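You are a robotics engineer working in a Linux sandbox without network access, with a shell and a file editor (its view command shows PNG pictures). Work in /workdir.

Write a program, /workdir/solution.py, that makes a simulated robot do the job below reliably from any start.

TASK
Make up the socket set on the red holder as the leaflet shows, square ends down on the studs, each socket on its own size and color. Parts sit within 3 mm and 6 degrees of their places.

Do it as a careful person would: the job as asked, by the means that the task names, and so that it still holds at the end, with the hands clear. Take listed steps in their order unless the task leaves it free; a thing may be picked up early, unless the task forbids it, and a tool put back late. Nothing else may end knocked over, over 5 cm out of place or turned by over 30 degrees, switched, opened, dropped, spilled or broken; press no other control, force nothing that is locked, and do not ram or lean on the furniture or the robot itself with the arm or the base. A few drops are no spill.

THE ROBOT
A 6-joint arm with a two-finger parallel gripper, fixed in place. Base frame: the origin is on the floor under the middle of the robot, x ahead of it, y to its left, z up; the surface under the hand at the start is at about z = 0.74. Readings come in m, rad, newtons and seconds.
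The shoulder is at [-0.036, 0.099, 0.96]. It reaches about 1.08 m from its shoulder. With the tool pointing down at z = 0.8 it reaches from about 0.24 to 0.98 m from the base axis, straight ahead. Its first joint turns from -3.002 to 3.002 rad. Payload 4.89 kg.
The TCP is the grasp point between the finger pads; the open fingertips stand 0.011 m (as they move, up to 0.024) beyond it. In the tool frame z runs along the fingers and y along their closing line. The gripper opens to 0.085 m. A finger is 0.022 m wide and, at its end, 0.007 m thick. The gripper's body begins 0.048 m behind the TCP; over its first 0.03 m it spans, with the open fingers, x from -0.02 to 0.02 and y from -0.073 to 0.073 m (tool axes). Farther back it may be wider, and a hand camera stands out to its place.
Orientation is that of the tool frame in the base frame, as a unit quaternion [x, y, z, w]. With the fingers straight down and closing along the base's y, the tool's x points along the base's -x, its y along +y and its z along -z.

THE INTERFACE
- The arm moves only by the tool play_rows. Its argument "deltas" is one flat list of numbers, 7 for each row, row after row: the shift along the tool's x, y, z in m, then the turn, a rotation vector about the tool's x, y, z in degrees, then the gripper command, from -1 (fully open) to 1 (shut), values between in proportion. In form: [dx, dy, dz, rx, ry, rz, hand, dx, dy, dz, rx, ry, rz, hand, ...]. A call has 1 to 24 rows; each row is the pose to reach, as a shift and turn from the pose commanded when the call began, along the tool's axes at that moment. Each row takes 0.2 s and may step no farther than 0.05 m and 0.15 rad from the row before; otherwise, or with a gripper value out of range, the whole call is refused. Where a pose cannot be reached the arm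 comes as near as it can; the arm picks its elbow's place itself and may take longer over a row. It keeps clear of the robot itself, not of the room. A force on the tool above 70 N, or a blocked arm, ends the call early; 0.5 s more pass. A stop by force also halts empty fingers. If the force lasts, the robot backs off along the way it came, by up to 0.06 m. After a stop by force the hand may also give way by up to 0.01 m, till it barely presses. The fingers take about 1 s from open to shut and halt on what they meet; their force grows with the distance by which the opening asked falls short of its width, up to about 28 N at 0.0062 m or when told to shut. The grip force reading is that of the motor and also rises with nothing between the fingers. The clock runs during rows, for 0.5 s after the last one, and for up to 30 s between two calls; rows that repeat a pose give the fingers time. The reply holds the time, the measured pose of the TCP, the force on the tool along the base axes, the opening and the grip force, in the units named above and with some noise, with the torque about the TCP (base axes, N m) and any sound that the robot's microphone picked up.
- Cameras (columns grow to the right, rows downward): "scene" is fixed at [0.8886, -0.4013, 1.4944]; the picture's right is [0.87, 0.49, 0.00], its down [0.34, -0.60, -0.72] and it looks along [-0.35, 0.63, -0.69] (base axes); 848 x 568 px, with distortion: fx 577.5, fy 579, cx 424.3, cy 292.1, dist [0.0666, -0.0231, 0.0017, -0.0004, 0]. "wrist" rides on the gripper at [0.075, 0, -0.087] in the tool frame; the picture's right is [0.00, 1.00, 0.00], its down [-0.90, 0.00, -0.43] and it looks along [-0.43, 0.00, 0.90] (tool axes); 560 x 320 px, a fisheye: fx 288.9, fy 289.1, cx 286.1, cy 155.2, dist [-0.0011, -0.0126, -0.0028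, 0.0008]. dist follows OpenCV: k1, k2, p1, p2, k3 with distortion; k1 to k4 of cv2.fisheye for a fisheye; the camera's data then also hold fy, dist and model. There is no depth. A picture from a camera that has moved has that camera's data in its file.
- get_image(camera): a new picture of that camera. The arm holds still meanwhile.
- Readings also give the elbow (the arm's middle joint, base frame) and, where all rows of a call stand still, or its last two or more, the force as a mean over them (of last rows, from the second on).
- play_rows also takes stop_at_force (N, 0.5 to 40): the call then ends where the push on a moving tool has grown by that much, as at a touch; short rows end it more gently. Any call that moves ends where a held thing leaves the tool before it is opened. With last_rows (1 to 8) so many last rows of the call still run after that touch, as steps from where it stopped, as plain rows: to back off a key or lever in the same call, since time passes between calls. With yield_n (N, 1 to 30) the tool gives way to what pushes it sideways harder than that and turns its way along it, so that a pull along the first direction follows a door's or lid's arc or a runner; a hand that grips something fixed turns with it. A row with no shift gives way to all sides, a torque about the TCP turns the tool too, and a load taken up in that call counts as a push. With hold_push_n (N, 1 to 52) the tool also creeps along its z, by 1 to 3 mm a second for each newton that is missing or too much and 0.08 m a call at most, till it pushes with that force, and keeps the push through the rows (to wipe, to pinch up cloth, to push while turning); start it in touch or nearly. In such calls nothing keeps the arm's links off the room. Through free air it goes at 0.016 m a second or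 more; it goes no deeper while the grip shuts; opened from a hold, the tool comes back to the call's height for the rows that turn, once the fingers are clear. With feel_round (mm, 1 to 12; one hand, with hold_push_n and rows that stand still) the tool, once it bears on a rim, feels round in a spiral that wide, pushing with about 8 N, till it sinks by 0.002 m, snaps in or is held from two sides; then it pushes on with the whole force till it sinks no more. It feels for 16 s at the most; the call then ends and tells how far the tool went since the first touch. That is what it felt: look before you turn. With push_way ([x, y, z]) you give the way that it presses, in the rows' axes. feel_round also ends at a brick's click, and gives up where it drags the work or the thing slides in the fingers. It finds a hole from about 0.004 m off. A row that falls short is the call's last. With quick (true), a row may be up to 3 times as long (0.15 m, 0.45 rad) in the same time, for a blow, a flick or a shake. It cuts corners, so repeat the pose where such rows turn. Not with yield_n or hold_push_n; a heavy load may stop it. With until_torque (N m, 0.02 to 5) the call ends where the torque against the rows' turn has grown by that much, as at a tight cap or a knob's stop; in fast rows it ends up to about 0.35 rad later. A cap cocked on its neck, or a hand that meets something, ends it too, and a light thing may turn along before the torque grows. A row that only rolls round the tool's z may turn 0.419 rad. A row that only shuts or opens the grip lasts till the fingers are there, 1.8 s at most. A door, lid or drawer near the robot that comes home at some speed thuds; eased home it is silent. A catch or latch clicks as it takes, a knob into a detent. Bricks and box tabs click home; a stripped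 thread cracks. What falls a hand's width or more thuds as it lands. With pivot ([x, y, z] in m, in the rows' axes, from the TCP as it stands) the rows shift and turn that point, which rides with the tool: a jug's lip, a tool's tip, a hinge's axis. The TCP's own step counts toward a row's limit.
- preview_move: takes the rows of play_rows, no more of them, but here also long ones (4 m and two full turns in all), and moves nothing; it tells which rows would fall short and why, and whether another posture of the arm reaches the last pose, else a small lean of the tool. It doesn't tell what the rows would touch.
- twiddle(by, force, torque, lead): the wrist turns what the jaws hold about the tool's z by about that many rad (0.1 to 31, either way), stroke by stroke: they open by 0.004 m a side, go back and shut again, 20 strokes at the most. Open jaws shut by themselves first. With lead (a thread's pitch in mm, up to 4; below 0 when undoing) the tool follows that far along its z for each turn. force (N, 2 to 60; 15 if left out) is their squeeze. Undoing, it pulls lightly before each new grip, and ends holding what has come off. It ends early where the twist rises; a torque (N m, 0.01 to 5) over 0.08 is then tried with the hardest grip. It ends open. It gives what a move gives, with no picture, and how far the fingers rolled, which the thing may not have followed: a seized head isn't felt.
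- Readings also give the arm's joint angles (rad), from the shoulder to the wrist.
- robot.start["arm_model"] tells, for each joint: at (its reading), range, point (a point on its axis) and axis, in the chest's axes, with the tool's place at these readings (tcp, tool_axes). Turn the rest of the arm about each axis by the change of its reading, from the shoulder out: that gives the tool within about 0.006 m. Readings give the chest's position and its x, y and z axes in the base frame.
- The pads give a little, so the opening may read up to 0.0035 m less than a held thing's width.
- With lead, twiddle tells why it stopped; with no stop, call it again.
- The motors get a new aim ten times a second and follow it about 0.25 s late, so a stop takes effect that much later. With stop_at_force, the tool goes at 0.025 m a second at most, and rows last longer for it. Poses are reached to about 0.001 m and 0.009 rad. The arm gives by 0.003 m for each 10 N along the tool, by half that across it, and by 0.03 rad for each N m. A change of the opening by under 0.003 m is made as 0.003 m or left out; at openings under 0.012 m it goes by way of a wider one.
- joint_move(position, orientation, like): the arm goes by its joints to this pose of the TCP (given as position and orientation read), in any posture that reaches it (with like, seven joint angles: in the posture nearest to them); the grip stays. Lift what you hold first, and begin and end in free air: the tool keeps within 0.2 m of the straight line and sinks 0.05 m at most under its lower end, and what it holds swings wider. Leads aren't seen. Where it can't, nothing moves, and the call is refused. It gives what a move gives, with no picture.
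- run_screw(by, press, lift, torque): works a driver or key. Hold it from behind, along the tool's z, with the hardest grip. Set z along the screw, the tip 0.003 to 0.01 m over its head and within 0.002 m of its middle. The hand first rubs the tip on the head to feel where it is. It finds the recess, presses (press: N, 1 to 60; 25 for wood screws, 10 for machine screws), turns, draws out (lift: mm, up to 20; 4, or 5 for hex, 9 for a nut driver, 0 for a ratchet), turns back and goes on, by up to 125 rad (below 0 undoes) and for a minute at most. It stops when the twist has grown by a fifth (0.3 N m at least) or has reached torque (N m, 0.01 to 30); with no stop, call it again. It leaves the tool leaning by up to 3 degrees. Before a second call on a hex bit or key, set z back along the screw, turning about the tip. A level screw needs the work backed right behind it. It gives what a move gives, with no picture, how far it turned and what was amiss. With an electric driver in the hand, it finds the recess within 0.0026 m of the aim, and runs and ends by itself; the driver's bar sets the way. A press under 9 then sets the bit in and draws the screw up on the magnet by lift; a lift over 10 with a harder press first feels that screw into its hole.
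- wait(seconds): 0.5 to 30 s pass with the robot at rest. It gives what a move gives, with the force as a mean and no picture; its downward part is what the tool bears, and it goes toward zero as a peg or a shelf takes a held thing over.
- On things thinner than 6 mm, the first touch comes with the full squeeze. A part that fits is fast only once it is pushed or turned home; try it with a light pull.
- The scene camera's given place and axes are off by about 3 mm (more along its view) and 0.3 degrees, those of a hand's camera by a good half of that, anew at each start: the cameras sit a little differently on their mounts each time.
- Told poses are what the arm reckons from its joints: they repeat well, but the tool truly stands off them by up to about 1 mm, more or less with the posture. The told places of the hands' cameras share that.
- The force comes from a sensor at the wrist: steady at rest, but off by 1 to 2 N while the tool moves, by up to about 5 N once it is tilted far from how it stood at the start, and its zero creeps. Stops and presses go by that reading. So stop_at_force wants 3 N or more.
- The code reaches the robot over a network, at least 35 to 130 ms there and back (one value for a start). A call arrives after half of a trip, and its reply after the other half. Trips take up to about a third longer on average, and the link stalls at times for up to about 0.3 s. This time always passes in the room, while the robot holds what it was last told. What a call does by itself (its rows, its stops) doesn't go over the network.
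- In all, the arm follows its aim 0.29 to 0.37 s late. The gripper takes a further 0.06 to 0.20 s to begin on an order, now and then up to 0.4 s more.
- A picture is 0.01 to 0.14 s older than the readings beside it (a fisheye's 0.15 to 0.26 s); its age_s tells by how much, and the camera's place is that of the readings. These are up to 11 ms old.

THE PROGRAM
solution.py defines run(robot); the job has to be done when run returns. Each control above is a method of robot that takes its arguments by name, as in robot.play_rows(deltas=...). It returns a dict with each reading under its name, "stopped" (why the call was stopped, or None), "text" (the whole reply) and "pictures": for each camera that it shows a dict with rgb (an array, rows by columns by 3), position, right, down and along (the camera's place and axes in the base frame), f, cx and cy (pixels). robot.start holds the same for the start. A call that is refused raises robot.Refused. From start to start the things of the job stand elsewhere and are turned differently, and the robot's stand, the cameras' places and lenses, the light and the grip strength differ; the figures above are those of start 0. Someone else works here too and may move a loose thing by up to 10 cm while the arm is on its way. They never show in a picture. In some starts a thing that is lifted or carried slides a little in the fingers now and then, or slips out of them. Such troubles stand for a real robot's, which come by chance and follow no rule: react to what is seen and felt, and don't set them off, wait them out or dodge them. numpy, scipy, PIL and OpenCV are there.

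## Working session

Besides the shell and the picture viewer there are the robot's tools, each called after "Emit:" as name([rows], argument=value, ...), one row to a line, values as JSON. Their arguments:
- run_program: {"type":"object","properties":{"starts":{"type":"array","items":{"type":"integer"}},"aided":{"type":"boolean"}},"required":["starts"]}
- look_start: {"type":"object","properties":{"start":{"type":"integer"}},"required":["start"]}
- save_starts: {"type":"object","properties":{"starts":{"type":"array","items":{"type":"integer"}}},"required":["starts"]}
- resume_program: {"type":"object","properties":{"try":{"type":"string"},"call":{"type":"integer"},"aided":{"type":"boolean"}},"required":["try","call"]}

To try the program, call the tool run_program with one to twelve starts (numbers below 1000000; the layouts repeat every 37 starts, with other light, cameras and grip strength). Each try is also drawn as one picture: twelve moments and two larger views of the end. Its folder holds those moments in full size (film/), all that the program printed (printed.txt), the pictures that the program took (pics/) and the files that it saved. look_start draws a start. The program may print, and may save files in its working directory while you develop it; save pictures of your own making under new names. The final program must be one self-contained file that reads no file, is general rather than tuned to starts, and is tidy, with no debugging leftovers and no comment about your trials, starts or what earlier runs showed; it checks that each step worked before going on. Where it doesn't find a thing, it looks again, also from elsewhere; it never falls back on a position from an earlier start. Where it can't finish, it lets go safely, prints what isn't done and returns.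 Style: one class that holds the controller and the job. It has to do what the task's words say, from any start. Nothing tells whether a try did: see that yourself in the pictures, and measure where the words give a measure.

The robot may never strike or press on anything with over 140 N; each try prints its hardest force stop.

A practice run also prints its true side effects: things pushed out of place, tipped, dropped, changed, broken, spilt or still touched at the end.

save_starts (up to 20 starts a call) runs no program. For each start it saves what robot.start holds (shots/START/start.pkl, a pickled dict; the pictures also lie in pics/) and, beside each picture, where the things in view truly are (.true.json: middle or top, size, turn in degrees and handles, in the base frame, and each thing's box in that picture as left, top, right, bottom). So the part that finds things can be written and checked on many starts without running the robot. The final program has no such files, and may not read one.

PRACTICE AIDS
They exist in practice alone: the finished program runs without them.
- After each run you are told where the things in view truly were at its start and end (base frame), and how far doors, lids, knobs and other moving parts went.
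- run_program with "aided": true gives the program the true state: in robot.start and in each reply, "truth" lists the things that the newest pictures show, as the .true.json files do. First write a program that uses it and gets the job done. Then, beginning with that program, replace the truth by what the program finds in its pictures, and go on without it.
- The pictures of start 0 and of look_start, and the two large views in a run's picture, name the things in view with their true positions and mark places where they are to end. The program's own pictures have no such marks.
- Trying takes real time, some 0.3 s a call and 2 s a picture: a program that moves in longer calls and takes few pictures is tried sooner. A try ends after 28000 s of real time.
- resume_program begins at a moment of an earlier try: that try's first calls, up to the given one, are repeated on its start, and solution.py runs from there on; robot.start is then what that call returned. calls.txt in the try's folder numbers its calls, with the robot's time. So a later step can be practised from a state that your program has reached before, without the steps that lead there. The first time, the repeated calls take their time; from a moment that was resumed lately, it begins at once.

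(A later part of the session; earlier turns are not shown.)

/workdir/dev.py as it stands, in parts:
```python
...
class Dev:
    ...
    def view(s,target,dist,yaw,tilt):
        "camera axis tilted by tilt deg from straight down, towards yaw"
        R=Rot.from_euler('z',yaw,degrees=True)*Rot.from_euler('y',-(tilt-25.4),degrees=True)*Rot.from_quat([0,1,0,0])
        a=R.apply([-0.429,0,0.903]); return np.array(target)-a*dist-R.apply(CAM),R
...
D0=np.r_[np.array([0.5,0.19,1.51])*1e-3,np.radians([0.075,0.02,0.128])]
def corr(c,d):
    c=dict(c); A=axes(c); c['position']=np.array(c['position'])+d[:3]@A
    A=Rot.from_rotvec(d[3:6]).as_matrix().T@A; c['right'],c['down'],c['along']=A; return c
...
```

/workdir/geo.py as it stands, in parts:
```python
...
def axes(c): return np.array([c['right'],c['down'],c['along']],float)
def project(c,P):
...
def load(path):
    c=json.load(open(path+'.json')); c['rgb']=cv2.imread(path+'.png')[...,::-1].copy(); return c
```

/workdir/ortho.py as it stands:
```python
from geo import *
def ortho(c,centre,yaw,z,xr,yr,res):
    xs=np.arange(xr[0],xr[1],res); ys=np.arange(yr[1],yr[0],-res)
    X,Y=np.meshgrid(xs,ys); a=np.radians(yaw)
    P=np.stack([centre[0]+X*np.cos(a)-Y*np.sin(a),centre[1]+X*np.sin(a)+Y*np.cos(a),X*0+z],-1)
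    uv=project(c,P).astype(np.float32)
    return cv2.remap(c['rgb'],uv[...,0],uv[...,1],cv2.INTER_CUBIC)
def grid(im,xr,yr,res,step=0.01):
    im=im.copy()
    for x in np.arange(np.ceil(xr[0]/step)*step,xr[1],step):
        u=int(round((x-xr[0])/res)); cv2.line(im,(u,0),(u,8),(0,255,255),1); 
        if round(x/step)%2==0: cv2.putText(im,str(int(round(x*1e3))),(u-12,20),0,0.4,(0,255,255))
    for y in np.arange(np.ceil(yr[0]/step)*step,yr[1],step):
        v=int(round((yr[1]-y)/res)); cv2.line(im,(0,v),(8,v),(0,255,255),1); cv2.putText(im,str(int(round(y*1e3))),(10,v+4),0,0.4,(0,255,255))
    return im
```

View /workdir/v/a.png

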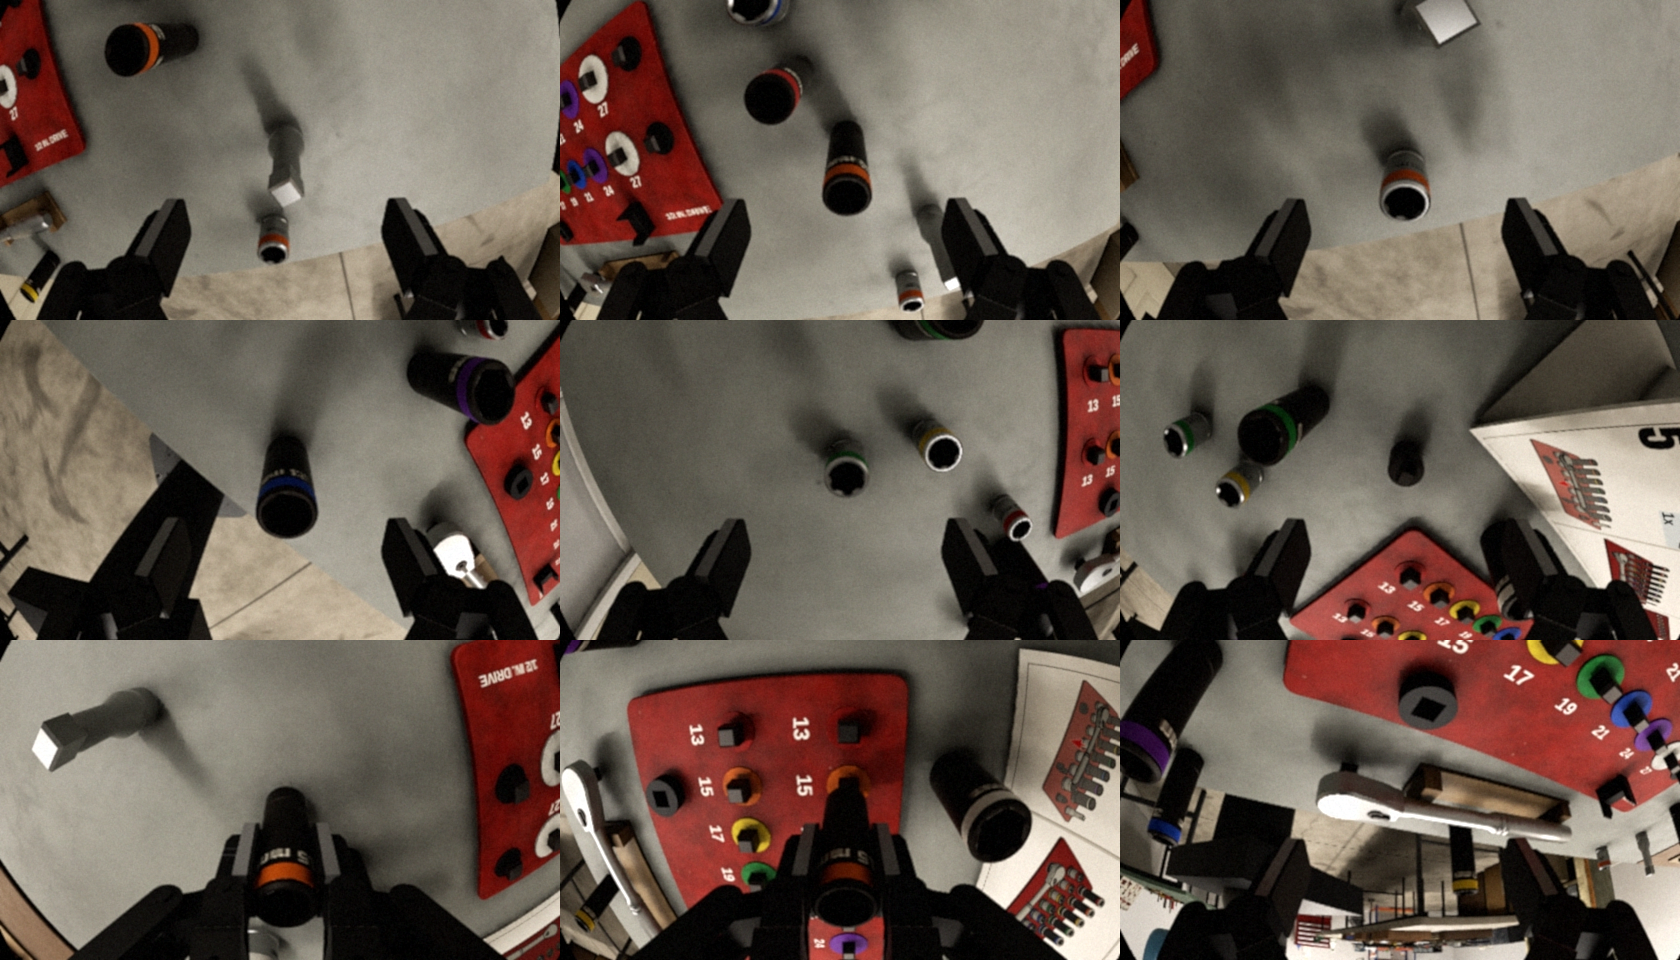

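View /workdir/v/b.png

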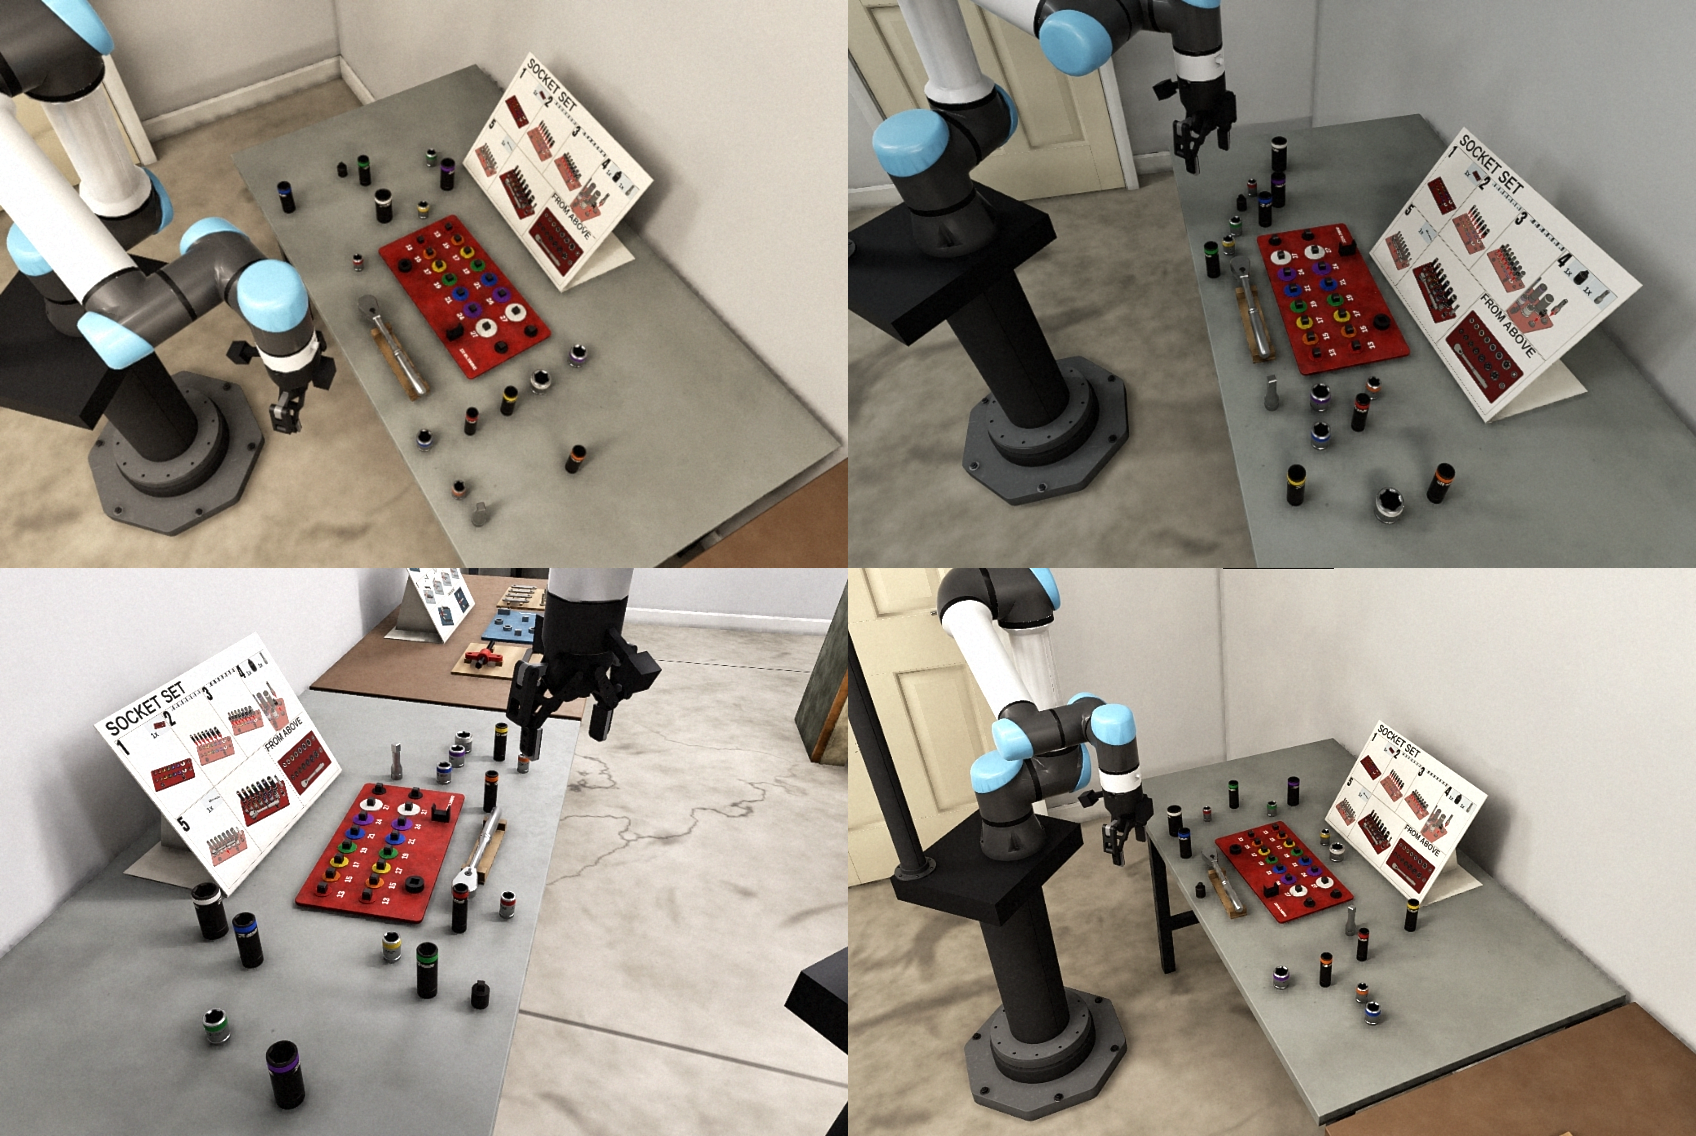

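```bash
cd /workdir; ls -la runs/007_start0/pics | head -20; cat runs/007_start0/pics/$(ls runs/007_start0/pics | grep json | head -3 | tail -1); echo; python - <<'E'
import pickle,json,numpy as np
for s in range(26):
    st=pickle.load(open(f'shots/{s}/start.pkl','rb'))
    t=json.load(open(f'shots/{s}/pics/000_scene.true.json'))
    t=t if isinstance(t,list) else t.get('things',t)
    h=[x for x in t if x['name']=='socket holder'][0]
    c=np.array(h['centre'][:2]); a=np.radians(h['yaw']); R=np.array([[np.cos(a),-np.sin(a)],[np.sin(a),np.cos(a)]])
    far=max(np.linalg.norm(c+R@p-[0.06,0]) for p in [(-.152,.064),(.158,.064),(-.11,-.072),(.158,-.008)])
    print(s,st['position'],st['orientation'],st['chest position'],np.round(st['arm_model']['point'][0],3),h['centre'],h['yaw'],round(far,3),np.round(st['pictures']['scene']['position'],2),len(t))
print(t[0]); print({k:v for k,v in st['pictures']['wrist'].items() if k!='rgb'})
E
df -h /workdir | tail -1; du -sh runs
```

```text
total 3140
drwxr-xr-x 2 agent agent   4096 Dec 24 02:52 .
drwxr-xr-x 4 agent agent   4096 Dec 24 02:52 ..
-rw-r--r-- 1 agent agent    274 Jan  1  1970 000_scene.json
-rw-r--r-- 1 agent agent 573753 Jan  1  1970 000_scene.png
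-rw-r--r-- 1 agent agent    275 Jan  1  1970 000_wrist.json
-rw-r--r-- 1 agent agent 286951 Jan  1  1970 000_wrist.png
-rw-r--r-- 1 agent agent    274 Jan  1  1970 015_wrist.json
-rw-r--r-- 1 agent agent 276290 Jan  1  1970 015_wrist.png
-rw-r--r-- 1 agent agent    276 Jan  1  1970 017_wrist.json
-rw-r--r-- 1 agent agent 287263 Jan  1  1970 017_wrist.png
-rw-r--r-- 1 agent agent    273 Jan  1  1970 018_scene.json
-rw-r--r-- 1 agent agent 563638 Jan  1  1970 018_scene.png
-rw-r--r-- 1 agent agent    276 Jan  1  1970 024_wrist.json
-rw-r--r-- 1 agent agent 297110 Jan  1  1970 024_wrist.png
-rw-r--r-- 1 agent agent    278 Jan  1  1970 030_wrist.json
-rw-r--r-- 1 agent agent 289676 Jan  1  1970 030_wrist.png
-rw-r--r-- 1 agent agent    274 Jan  1  1970 031_scene.json
-rw-r--r-- 1 agent agent 580135 Jan  1  1970 031_scene.png
{"position": [0.6915, -0.0251, 0.8881], "right": [-0.357, 0.9341, -0.0032], "down": [0.844, 0.324, 0.4273], "along": [0.4002, 0.1499, -0.904], "f": 288.9, "cx": 286.1, "cy": 155.2, "fy": 289.1, "dist": [-0.0011, -0.0126, -0.0028, 0.0008], "model": "fisheye", "age_s": 0.198}
0 [0.3903, 0.5068, 0.9867] [0.0, 1.0, 0.0, 0.0] [0.0002, -0.0, 0.96] [0.06 0.   0.  ] [0.588, 0.249, 0.759] -46.0 0.707 [ 0.89 -0.4   1.49] 16
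1 [0.5339, -0.1383, 1.0019] [0.0, 1.0, 0.0, 0.0] [-0.0001, -0.0, 0.96] [0.06 0.   0.  ] [0.702, 0.328, 0.759] -47.0 0.837 [ 0.84 -0.52  1.41] 16
2 [0.534, -0.2789, 1.0401] [0.0, 1.0, 0.0, 0.0] [0.0, 0.0002, 0.9601] [0.06 0.   0.  ] [0.654, 0.244, 0.759] -45.0 0.772 [ 0.92 -0.5   1.43] 16
3 [0.5905, -0.1617, 0.9923] [0.0, 1.0, 0.0, 0.0] [-0.0001, 0.0, 0.96] [0.06 0.   0.  ] [0.741, 0.259, 0.759] -43.0 0.863 [ 0.89 -0.56  1.94] 16
4 [0.534, 0.2164, 0.9901] [0.0, 1.0, 0.0, 0.0] [0.0, -0.0001, 0.96] [0.06 0.   0.  ] [0.65, 0.285, 0.759] -43.0 0.782 [ 1.05 -0.35  1.6 ] 16
5 [0.5755, -0.1401, 1.0349] [-0.001, 1.0, 0.001, 0.0] [-0.0002, 0.0001, 0.96] [0.06 0.   0.  ] [0.676, 0.379, 0.759] -44.0 0.836 [-0.06  0.66  1.49] 16
6 [0.5001, 0.2532, 0.985] [-0.001, 1.0, 0.0, 0.0] [-0.0, -0.0, 0.9597] [0.06 0.   0.  ] [0.735, 0.282, 0.759] 135.0 0.843 [ 1.05 -0.42  1.54] 16
7 [0.4653, 0.4111, 0.9959] [0.0, 1.0, 0.0, 0.0] [0.0, -0.0001, 0.96] [0.06 0.   0.  ] [0.625, 0.268, 0.759] -51.0 0.738 [ 0.51 -0.71  1.76] 16
8 [0.5598, -0.037, 1.0616] [-0.001, 1.0, 0.0, 0.001] [0.0001, 0.0, 0.9601] [0.06 0.   0.  ] [0.591, 0.269, 0.759] -47.0 0.713 [ 0.97 -0.42  1.56] 16
9 [0.5107, 0.329, 1.067] [0.0, 1.0, 0.001, -0.001] [0.0, -0.0, 0.9601] [0.06 0.   0.  ] [0.667, 0.226, 0.759] -46.0 0.779 [ 0.67 -0.8   1.7 ] 16
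10 [0.4469, 0.4503, 1.0475] [0.001, 1.0, 0.0, 0.0] [-0.0001, 0.0001, 0.9599] [0.06 0.   0.  ] [0.644, 0.32, 0.759] -47.0 0.779 [ 0.71 -0.46  1.55] 16
11 [0.4036, 0.2059, 1.0296] [0.0, 1.0, 0.0, 0.0] [0.0001, 0.0, 0.9601] [0.06 0.   0.  ] [0.687, 0.338, 0.759] -45.0 0.83 [ 0.98 -0.38  1.52] 16
12 [0.3812, 0.3587, 1.0702] [0.0, 1.0, 0.0, -0.001] [-0.0001, 0.0, 0.96] [0.06 0.   0.  ] [0.714, 0.419, 0.759] -42.0 0.891 [-0.1   0.8   1.39] 16
13 [0.6102, 0.0731, 1.0126] [0.0, 1.0, 0.0, 0.0] [-0.0, 0.0002, 0.96] [0.06 0.   0.  ] [0.663, 0.272, 0.759] -44.0 0.789 [0.01 0.53 1.6 ] 16
14 [0.514, 0.3784, 1.043] [0.0, 1.0, 0.001, -0.001] [0.0002, 0.0001, 0.96] [0.06 0.   0.  ] [0.565, 0.346, 0.759] -47.0 0.714 [ 0.76 -0.46  1.55] 16
15 [0.5907, -0.0998, 1.0837] [-0.001, 1.0, 0.0, -0.001] [-0.0001, 0.0001, 0.96] [0.06 0.   0.  ] [0.694, 0.41, 0.759] -50.0 0.851 [ 0.93 -0.32  1.58] 16
16 [0.5404, 0.234, 0.9996] [-0.001, 1.0, 0.0, 0.0] [-0.0, -0.0, 0.9603] [0.06 0.   0.  ] [0.621, 0.259, 0.759] -50.0 0.734 [ 0.96 -0.43  1.56] 16
17 [0.4819, -0.1488, 0.9842] [-0.001, 1.0, 0.0, 0.0] [0.0001, 0.0, 0.96] [0.06 0.   0.  ] [0.683, 0.197, 0.759] -43.0 0.794 [ 1.19 -1.24  1.87] 16
18 [0.3262, 0.5488, 0.9954] [0.0, 1.0, 0.0, 0.0] [0.0, -0.0, 0.9602] [0.06 0.   0.  ] [0.583, 0.244, 0.759] -45.0 0.703 [ 0.65 -0.42  1.65] 16
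19 [0.1639, 0.5016, 1.0871] [0.0, 1.0, -0.001, -0.001] [-0.0001, 0.0001, 0.96] [0.06 0.   0.  ] [0.489, 0.559, 0.759] -42.0 0.794 [ 0.71 -0.11  1.58] 16
20 [0.3122, 0.5364, 1.0054] [0.0, 1.0, 0.0, 0.0] [0.0001, 0.0002, 0.96] [0.06 0.   0.  ] [0.725, 0.244, 0.759] -45.0 0.841 [ 0.66 -0.54  1.44] 16
21 [0.5072, 0.3007, 1.0255] [0.001, 1.0, 0.0, 0.0] [0.0001, 0.0, 0.96] [0.06 0.   0.  ] [0.407, 0.528, 0.759] -49.0 0.746 [-0.31  0.59  1.6 ] 16
22 [0.587, 0.087, 1.0031] [0.0, 1.0, 0.0, 0.0] [0.0001, -0.0001, 0.96] [0.06 0.   0.  ] [0.683, 0.326, 0.759] -49.0 0.814 [-0.13  0.59  1.39] 16
23 [0.5461, -0.0925, 1.0651] [0.0, 1.0, 0.0, 0.0] [0.0001, 0.0, 0.9601] [0.06 0.   0.  ] [0.745, 0.281, 0.759] -43.0 0.872 [-0.14  0.39  1.41] 16
24 [0.3543, 0.4243, 0.9914] [0.001, 1.0, -0.001, -0.001] [-0.0001, -0.0001, 0.9599] [0.06 0.   0.  ] [0.764, 0.271, 0.759] -42.0 0.89 [ 0.88 -0.32  1.63] 16
25 [0.5819, 0.1279, 0.9926] [0.001, 1.0, -0.001, -0.001] [0.0001, 0.0001, 0.9599] [0.06 0.   0.  ] [0.76, 0.279, 0.759] -45.0 0.883 [ 1.01 -0.52  1.48] 16
{'name': 'socket holder', 'centre': [0.76, 0.279, 0.759], 'size': [0.37, 0.2, 0.039], 'yaw': -45.0, 'tilt': 0, 'foot_top_z': [0.74, 0.779], 'box': [353, 235, 531, 382]}
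{'position': array([0.5077, 0.1273, 1.0811]), 'right': array([ 0.0016,  1.    , -0.0016]), 'down': array([ 9.034e-01, -7.000e-04,  4.287e-01]), 'along': array([ 0.4287, -0.0022, -0.9034]), 'f': 288.9, 'cx': 286.1, 'cy': 155.2, 'fy': 289.1, 'dist': array([-0.0011, -0.0126, -0.0028,  0.0008]), 'model': 'fisheye', 'age_s': 0.244}
/dev/vda        252G  1.6G   80G   2% /
96M	runs
```

```bash
cd /workdir; cat > side.py <<'E'
from geo import *
from ortho import grid
def side(c,xy,xr,zr,res,az=None):
    "rectify to the vertical plane through xy that faces the camera"
    d=np.array(xy)-np.array(c['position'])[:2]; d/=np.linalg.norm(d); n=np.array([d[1],-d[0]]) if az is None else np.array([np.cos(az),np.sin(az)])
    X,Z=np.meshgrid(np.arange(*xr,res),np.arange(zr[1],zr[0],-res))
    uv=project(c,np.stack([xy[0]+X*n[0],xy[1]+X*n[1],0.74+Z],-1)).astype(np.float32)
    return cv2.remap(c['rgb'],uv[...,0],uv[...,1],cv2.INTER_CUBIC)
E
python - <<'E'
import sys; sys.path.insert(0,'/workdir')
from side import *
from dev import corr,D0
import glob
def find(name):
    for f in glob.glob('runs/00[4-7]_start0/*.json'):
        for t in json.load(open(f)).get('truth') or []:
            if t['name']==name: return t
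for n in ('short extension','square drive adapter'): print(find(n))
e=find('short extension'); a=find('square drive adapter')
ims=[]
for f,t in [('runs/004_start0/bar25',e),('runs/004_start0/bar-8',e),('runs/006_start0/bar1',e),('runs/006_start0/bar3',e),('runs/007_start0/held0',e),('runs/006_start0/ad2',a),('runs/006_start0/ad4',a)]:
    c=corr(load(f),D0); im=side(c,t['centre'][:2],(-.022,.022),(-.02,.1),0.0002)
    im=(255*(im/255.)**0.6).astype(np.uint8)
    ims.append(grid(im,(-.022,.022),(-.02,.1),0.0002))
cv2.imwrite('v/a.png',np.hstack(ims)[...,::-1])
E
```

```text
{'name': 'short extension', 'centre': [0.736, -0.093, 0.778], 'size': [0.023, 0.023, 0.076], 'yaw': 63.0, 'tilt': 0, 'foot_top_z': [0.74, 0.816]}
{'name': 'square drive adapter', 'centre': [0.525, 0.504, 0.759], 'size': [0.023, 0.023, 0.038], 'yaw': 154.0, 'tilt': 0, 'foot_top_z': [0.74, 0.778]}
```

View /workdir/v/a.png

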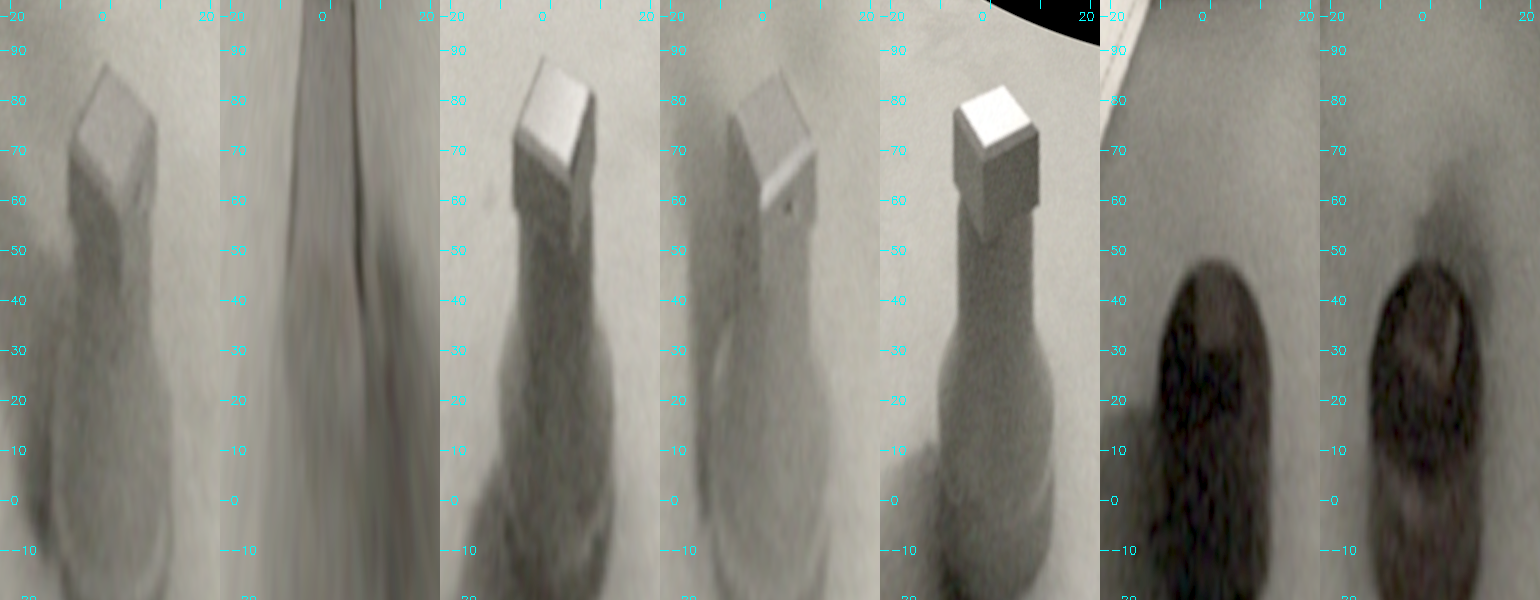

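```bash
mkdir -p /workdir/src; cd /workdir/src; cat > 00_head.py <<'E'
"""Makes up the socket set on the red holder, in the order that the leaflet gives.

Lengths are in metres and angles in radians. A tool pose is (x, y, z, yaw, tilt): the fingers
always close along a level line, yaw is the way the hand camera looks and tilt leans the
fingers that way.
"""
from types import SimpleNamespace as Record

import cv2
import numpy as np
from scipy.optimize import least_squares, linear_sum_assignment
from scipy.spatial.transform import Rotation

MM = 0.001
DEG = np.pi / 180
UP = np.array([0.0, 0.0, 1.0])

# The robot.
FULL_OPENING = 0.0852
CAMERA_AT = np.array([0.075, 0.0, -0.087])
CAMERA_LEAN = 25.4 * DEG
TABLE = 0.74

# The holder, in its own axes: x towards the large sizes, y towards the deep row, z from the table.
PLATE = np.array([185, 100, 10.5]) * MM
STUD_X = np.array([-152.0, -114.1, -74.8, -33.8, 9.4, 55.55, 105.55, 157.95]) * MM
DISC_RADII = np.array([13.7, 14.2, 15.2, 16.0, 17.2, 19.1, 21.2, 13.7]) * MM
DEEP_ROW, SHORT_ROW = 64 * MM, -8 * MM
SEAT, STUD_TOP = 12 * MM, 25.5 * MM
BOSS = np.array([-110, -72, 22.5]) * MM
CRADLE = np.array([88, -72, 39]) * MM
NUMERALS = np.array([(x, row + y * MM, PLATE[2]) for row in (DEEP_ROW, SHORT_ROW) for x, y in zip(
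    np.array([-151.41, -113.75, -75.14, -33.39, 8.78, 55.6, 104.93]) * MM,
    (-29.15, -29.03, -28.58, -29.02, -29.3, -29.15, -28.64))])

# The sockets, from the smallest to the largest.
COLOURS = ("red", "orange", "yellow", "green", "blue", "purple", "white")
RADII = np.array([11.1, 11.6, 12.6, 13.5, 14.65, 16.5, 18.5]) * MM

# The leaflet: its lean, and its dark red pictures as (left, right, bottom, top) on the board.
LEAFLET_LEAN = 30 * DEG
LEAFLET_SIZE = (0.43, 0.30)
LEAFLET_PANELS = np.array([(62, 200, 27, 103), (-75, 30, 38, 85), (-192, -118, 170, 197)]) * MM


def unit(vectors):
    return vectors / (np.linalg.norm(vectors, axis=-1, keepdims=True) + 1e-12)


def wrap(angle, period=2 * np.pi):
    return (angle + period / 2) % period - period / 2


def heading(angle):
    """Level unit vectors for angles about the upright."""
    return np.stack([np.cos(angle), np.sin(angle), np.zeros(np.shape(angle))], -1)


def spun(angle):
    """The matrix of a turn about the upright."""
    return np.stack([heading(angle), heading(angle + np.pi / 2), UP], -1)


def to_world(frame, points):
    """Points given in a frame (x, y, z, yaw), in base axes."""
    return np.asarray(points) @ spun(frame[3]).T + frame[:3]


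def to_local(frame, points):
    return (np.asarray(points) - frame[:3]) @ spun(frame[3])


def tool_axes(yaw, tilt):
    """The tool's axes as matrix columns, for one pose or many."""
    yaw, tilt = np.broadcast_arrays(yaw, tilt)
    ahead, cos, sin = heading(yaw), np.cos(tilt)[..., None], np.sin(tilt)[..., None]
    return np.stack([-ahead * cos - UP * sin, heading(yaw + np.pi / 2), ahead * sin - UP * cos], -1)


def lattice(xs, ys, z=0.0):
    """Points on a level grid, rows along y and columns along x."""
    x, y = np.meshgrid(xs, ys)
    return np.stack([x, y, np.full(x.shape, z)], -1)


def span(half, step):
    """Evenly spaced values from -half to half, zero among them."""
    count = int(round(half / step))
    return np.arange(-count, count + 1) * step


def project(view, points):
    """The pixels at which a view shows points."""
    local = (np.asarray(points) - view.position) @ view.axes.T
    x, y, z, k = local[..., 0], local[..., 1], local[..., 2], view.dist
    if view.fisheye:
        off = np.hypot(x, y) + 1e-12
        angle = np.minimum(np.arctan2(off, z), 1.4)
        a2 = angle * angle
        scale = angle * (1 + a2 * (k[0] + a2 * (k[1] + a2 * (k[2] + a2 * k[3])))) / off
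        u, v = x * scale, y * scale
    else:
        x, y = x / np.maximum(z, 1e-3), y / np.maximum(z, 1e-3)
        r2 = np.minimum(x * x + y * y, 1.5)
        scale = 1 + r2 * (k[0] + r2 * (k[1] + r2 * k[4]))
        u = x * scale + 2 * k[2] * np.clip(x * y, -1, 1) + k[3] * (r2 + 2 * np.minimum(x * x, 1))
        v = y * scale + 2 * k[3] * np.clip(x * y, -1, 1) + k[2] * (r2 + 2 * np.minimum(y * y, 1))
    return np.stack([view.focal[0] * u + view.centre[0], view.focal[1] * v + view.centre[1]], -1)


def sample(image, pixels):
    """An image's values at pixels, zero beyond its border."""
    flat = np.asarray(pixels, np.float32).reshape(-1, 2)
    padded = np.zeros((-(-len(flat) // 1024) * 1024, 2), np.float32)
    padded[:len(flat)] = flat
    values = cv2.remap(image, padded.reshape(-1, 1024, 2), None, cv2.INTER_LINEAR)
    return values.reshape((-1,) + image.shape[2:])[:len(flat)].reshape(pixels.shape[:-1] + image.shape[2:])


def correlation(a, b, weight):
    """The weighted correlation of a and b along their last axis."""
    total = weight.sum(-1, keepdims=True) + 1e-9
    a = a - (a * weight).sum(-1, keepdims=True) / total
    b = b - (b * weight).sum(-1, keepdims=True) / total
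    return (a * b * weight).sum(-1) / np.sqrt((a * a * weight).sum(-1) * (b * b * weight).sum(-1) + 1e-9)
E
cd /workdir; python - <<'E'
import pickle,numpy as np,cv2
# how the fingers and the fisheye's rim lie in the wrist picture
ims=np.array([pickle.load(open(f'shots/{s}/start.pkl','rb'))['pictures']['wrist']['rgb'] for s in range(26)]).astype(float)
m=np.percentile(ims.mean(-1),85,axis=0)
cv2.imwrite('v/a.png',cv2.resize(np.clip(m*1.3,0,255).astype(np.uint8),None,fx=2,fy=2))
for s in range(0,26,3):
    st=pickle.load(open(f'shots/{s}/start.pkl','rb')); w=st['pictures']['wrist']; c=st['pictures']['scene']
    print(s,w['rgb'].shape,w['f'],w['fy'],w['cx'],w['cy'],w['dist'],'|',c['rgb'].shape,c['f'],c.get('model'),c.get('dist'))
E
```

```text
0 (320, 560, 3) 288.9 289.1 286.1 155.2 [-0.0011 -0.0126 -0.0028  0.0008] | (568, 848, 3) 577.5 radial [ 0.0666 -0.0231  0.0017 -0.0004  0.    ]
3 (320, 560, 3) 288.9 289.1 286.1 155.2 [-0.0011 -0.0126 -0.0028  0.0008] | (568, 848, 3) 691.8 radial [ 0.0666 -0.0231  0.0017 -0.0004  0.    ]
6 (320, 560, 3) 288.9 289.1 286.1 155.2 [-0.0011 -0.0126 -0.0028  0.0008] | (568, 848, 3) 563.0 radial [ 0.0666 -0.0231  0.0017 -0.0004  0.    ]
9 (320, 560, 3) 288.9 289.1 286.1 155.2 [-0.0011 -0.0126 -0.0028  0.0008] | (568, 848, 3) 764.0 radial [ 0.0666 -0.0231  0.0017 -0.0004  0.    ]
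12 (320, 560, 3) 288.9 289.1 286.1 155.2 [-0.0011 -0.0126 -0.0028  0.0008] | (568, 848, 3) 643.4 radial [ 0.0666 -0.0231  0.0017 -0.0004  0.    ]
15 (320, 560, 3) 288.9 289.1 286.1 155.2 [-0.0011 -0.0126 -0.0028  0.0008] | (568, 848, 3) 578.7 radial [ 0.0666 -0.0231  0.0017 -0.0004  0.    ]
18 (320, 560, 3) 288.9 289.1 286.1 155.2 [-0.0011 -0.0126 -0.0028  0.0008] | (568, 848, 3) 644.9 radial [ 0.0666 -0.0231  0.0017 -0.0004  0.    ]
21 (320, 560, 3) 288.9 289.1 286.1 155.2 [-0.0011 -0.0126 -0.0028  0.0008] | (568, 848, 3) 531.0 radial [ 0.0666 -0.0231  0.0017 -0.0004  0.    ]
24 (320, 560, 3) 288.9 289.1 286.1 155.2 [-0.0011 -0.0126 -0.0028  0.0008] | (568, 848, 3) 548.3 radial [ 0.0666 -0.0231  0.0017 -0.0004  0.    ]
```

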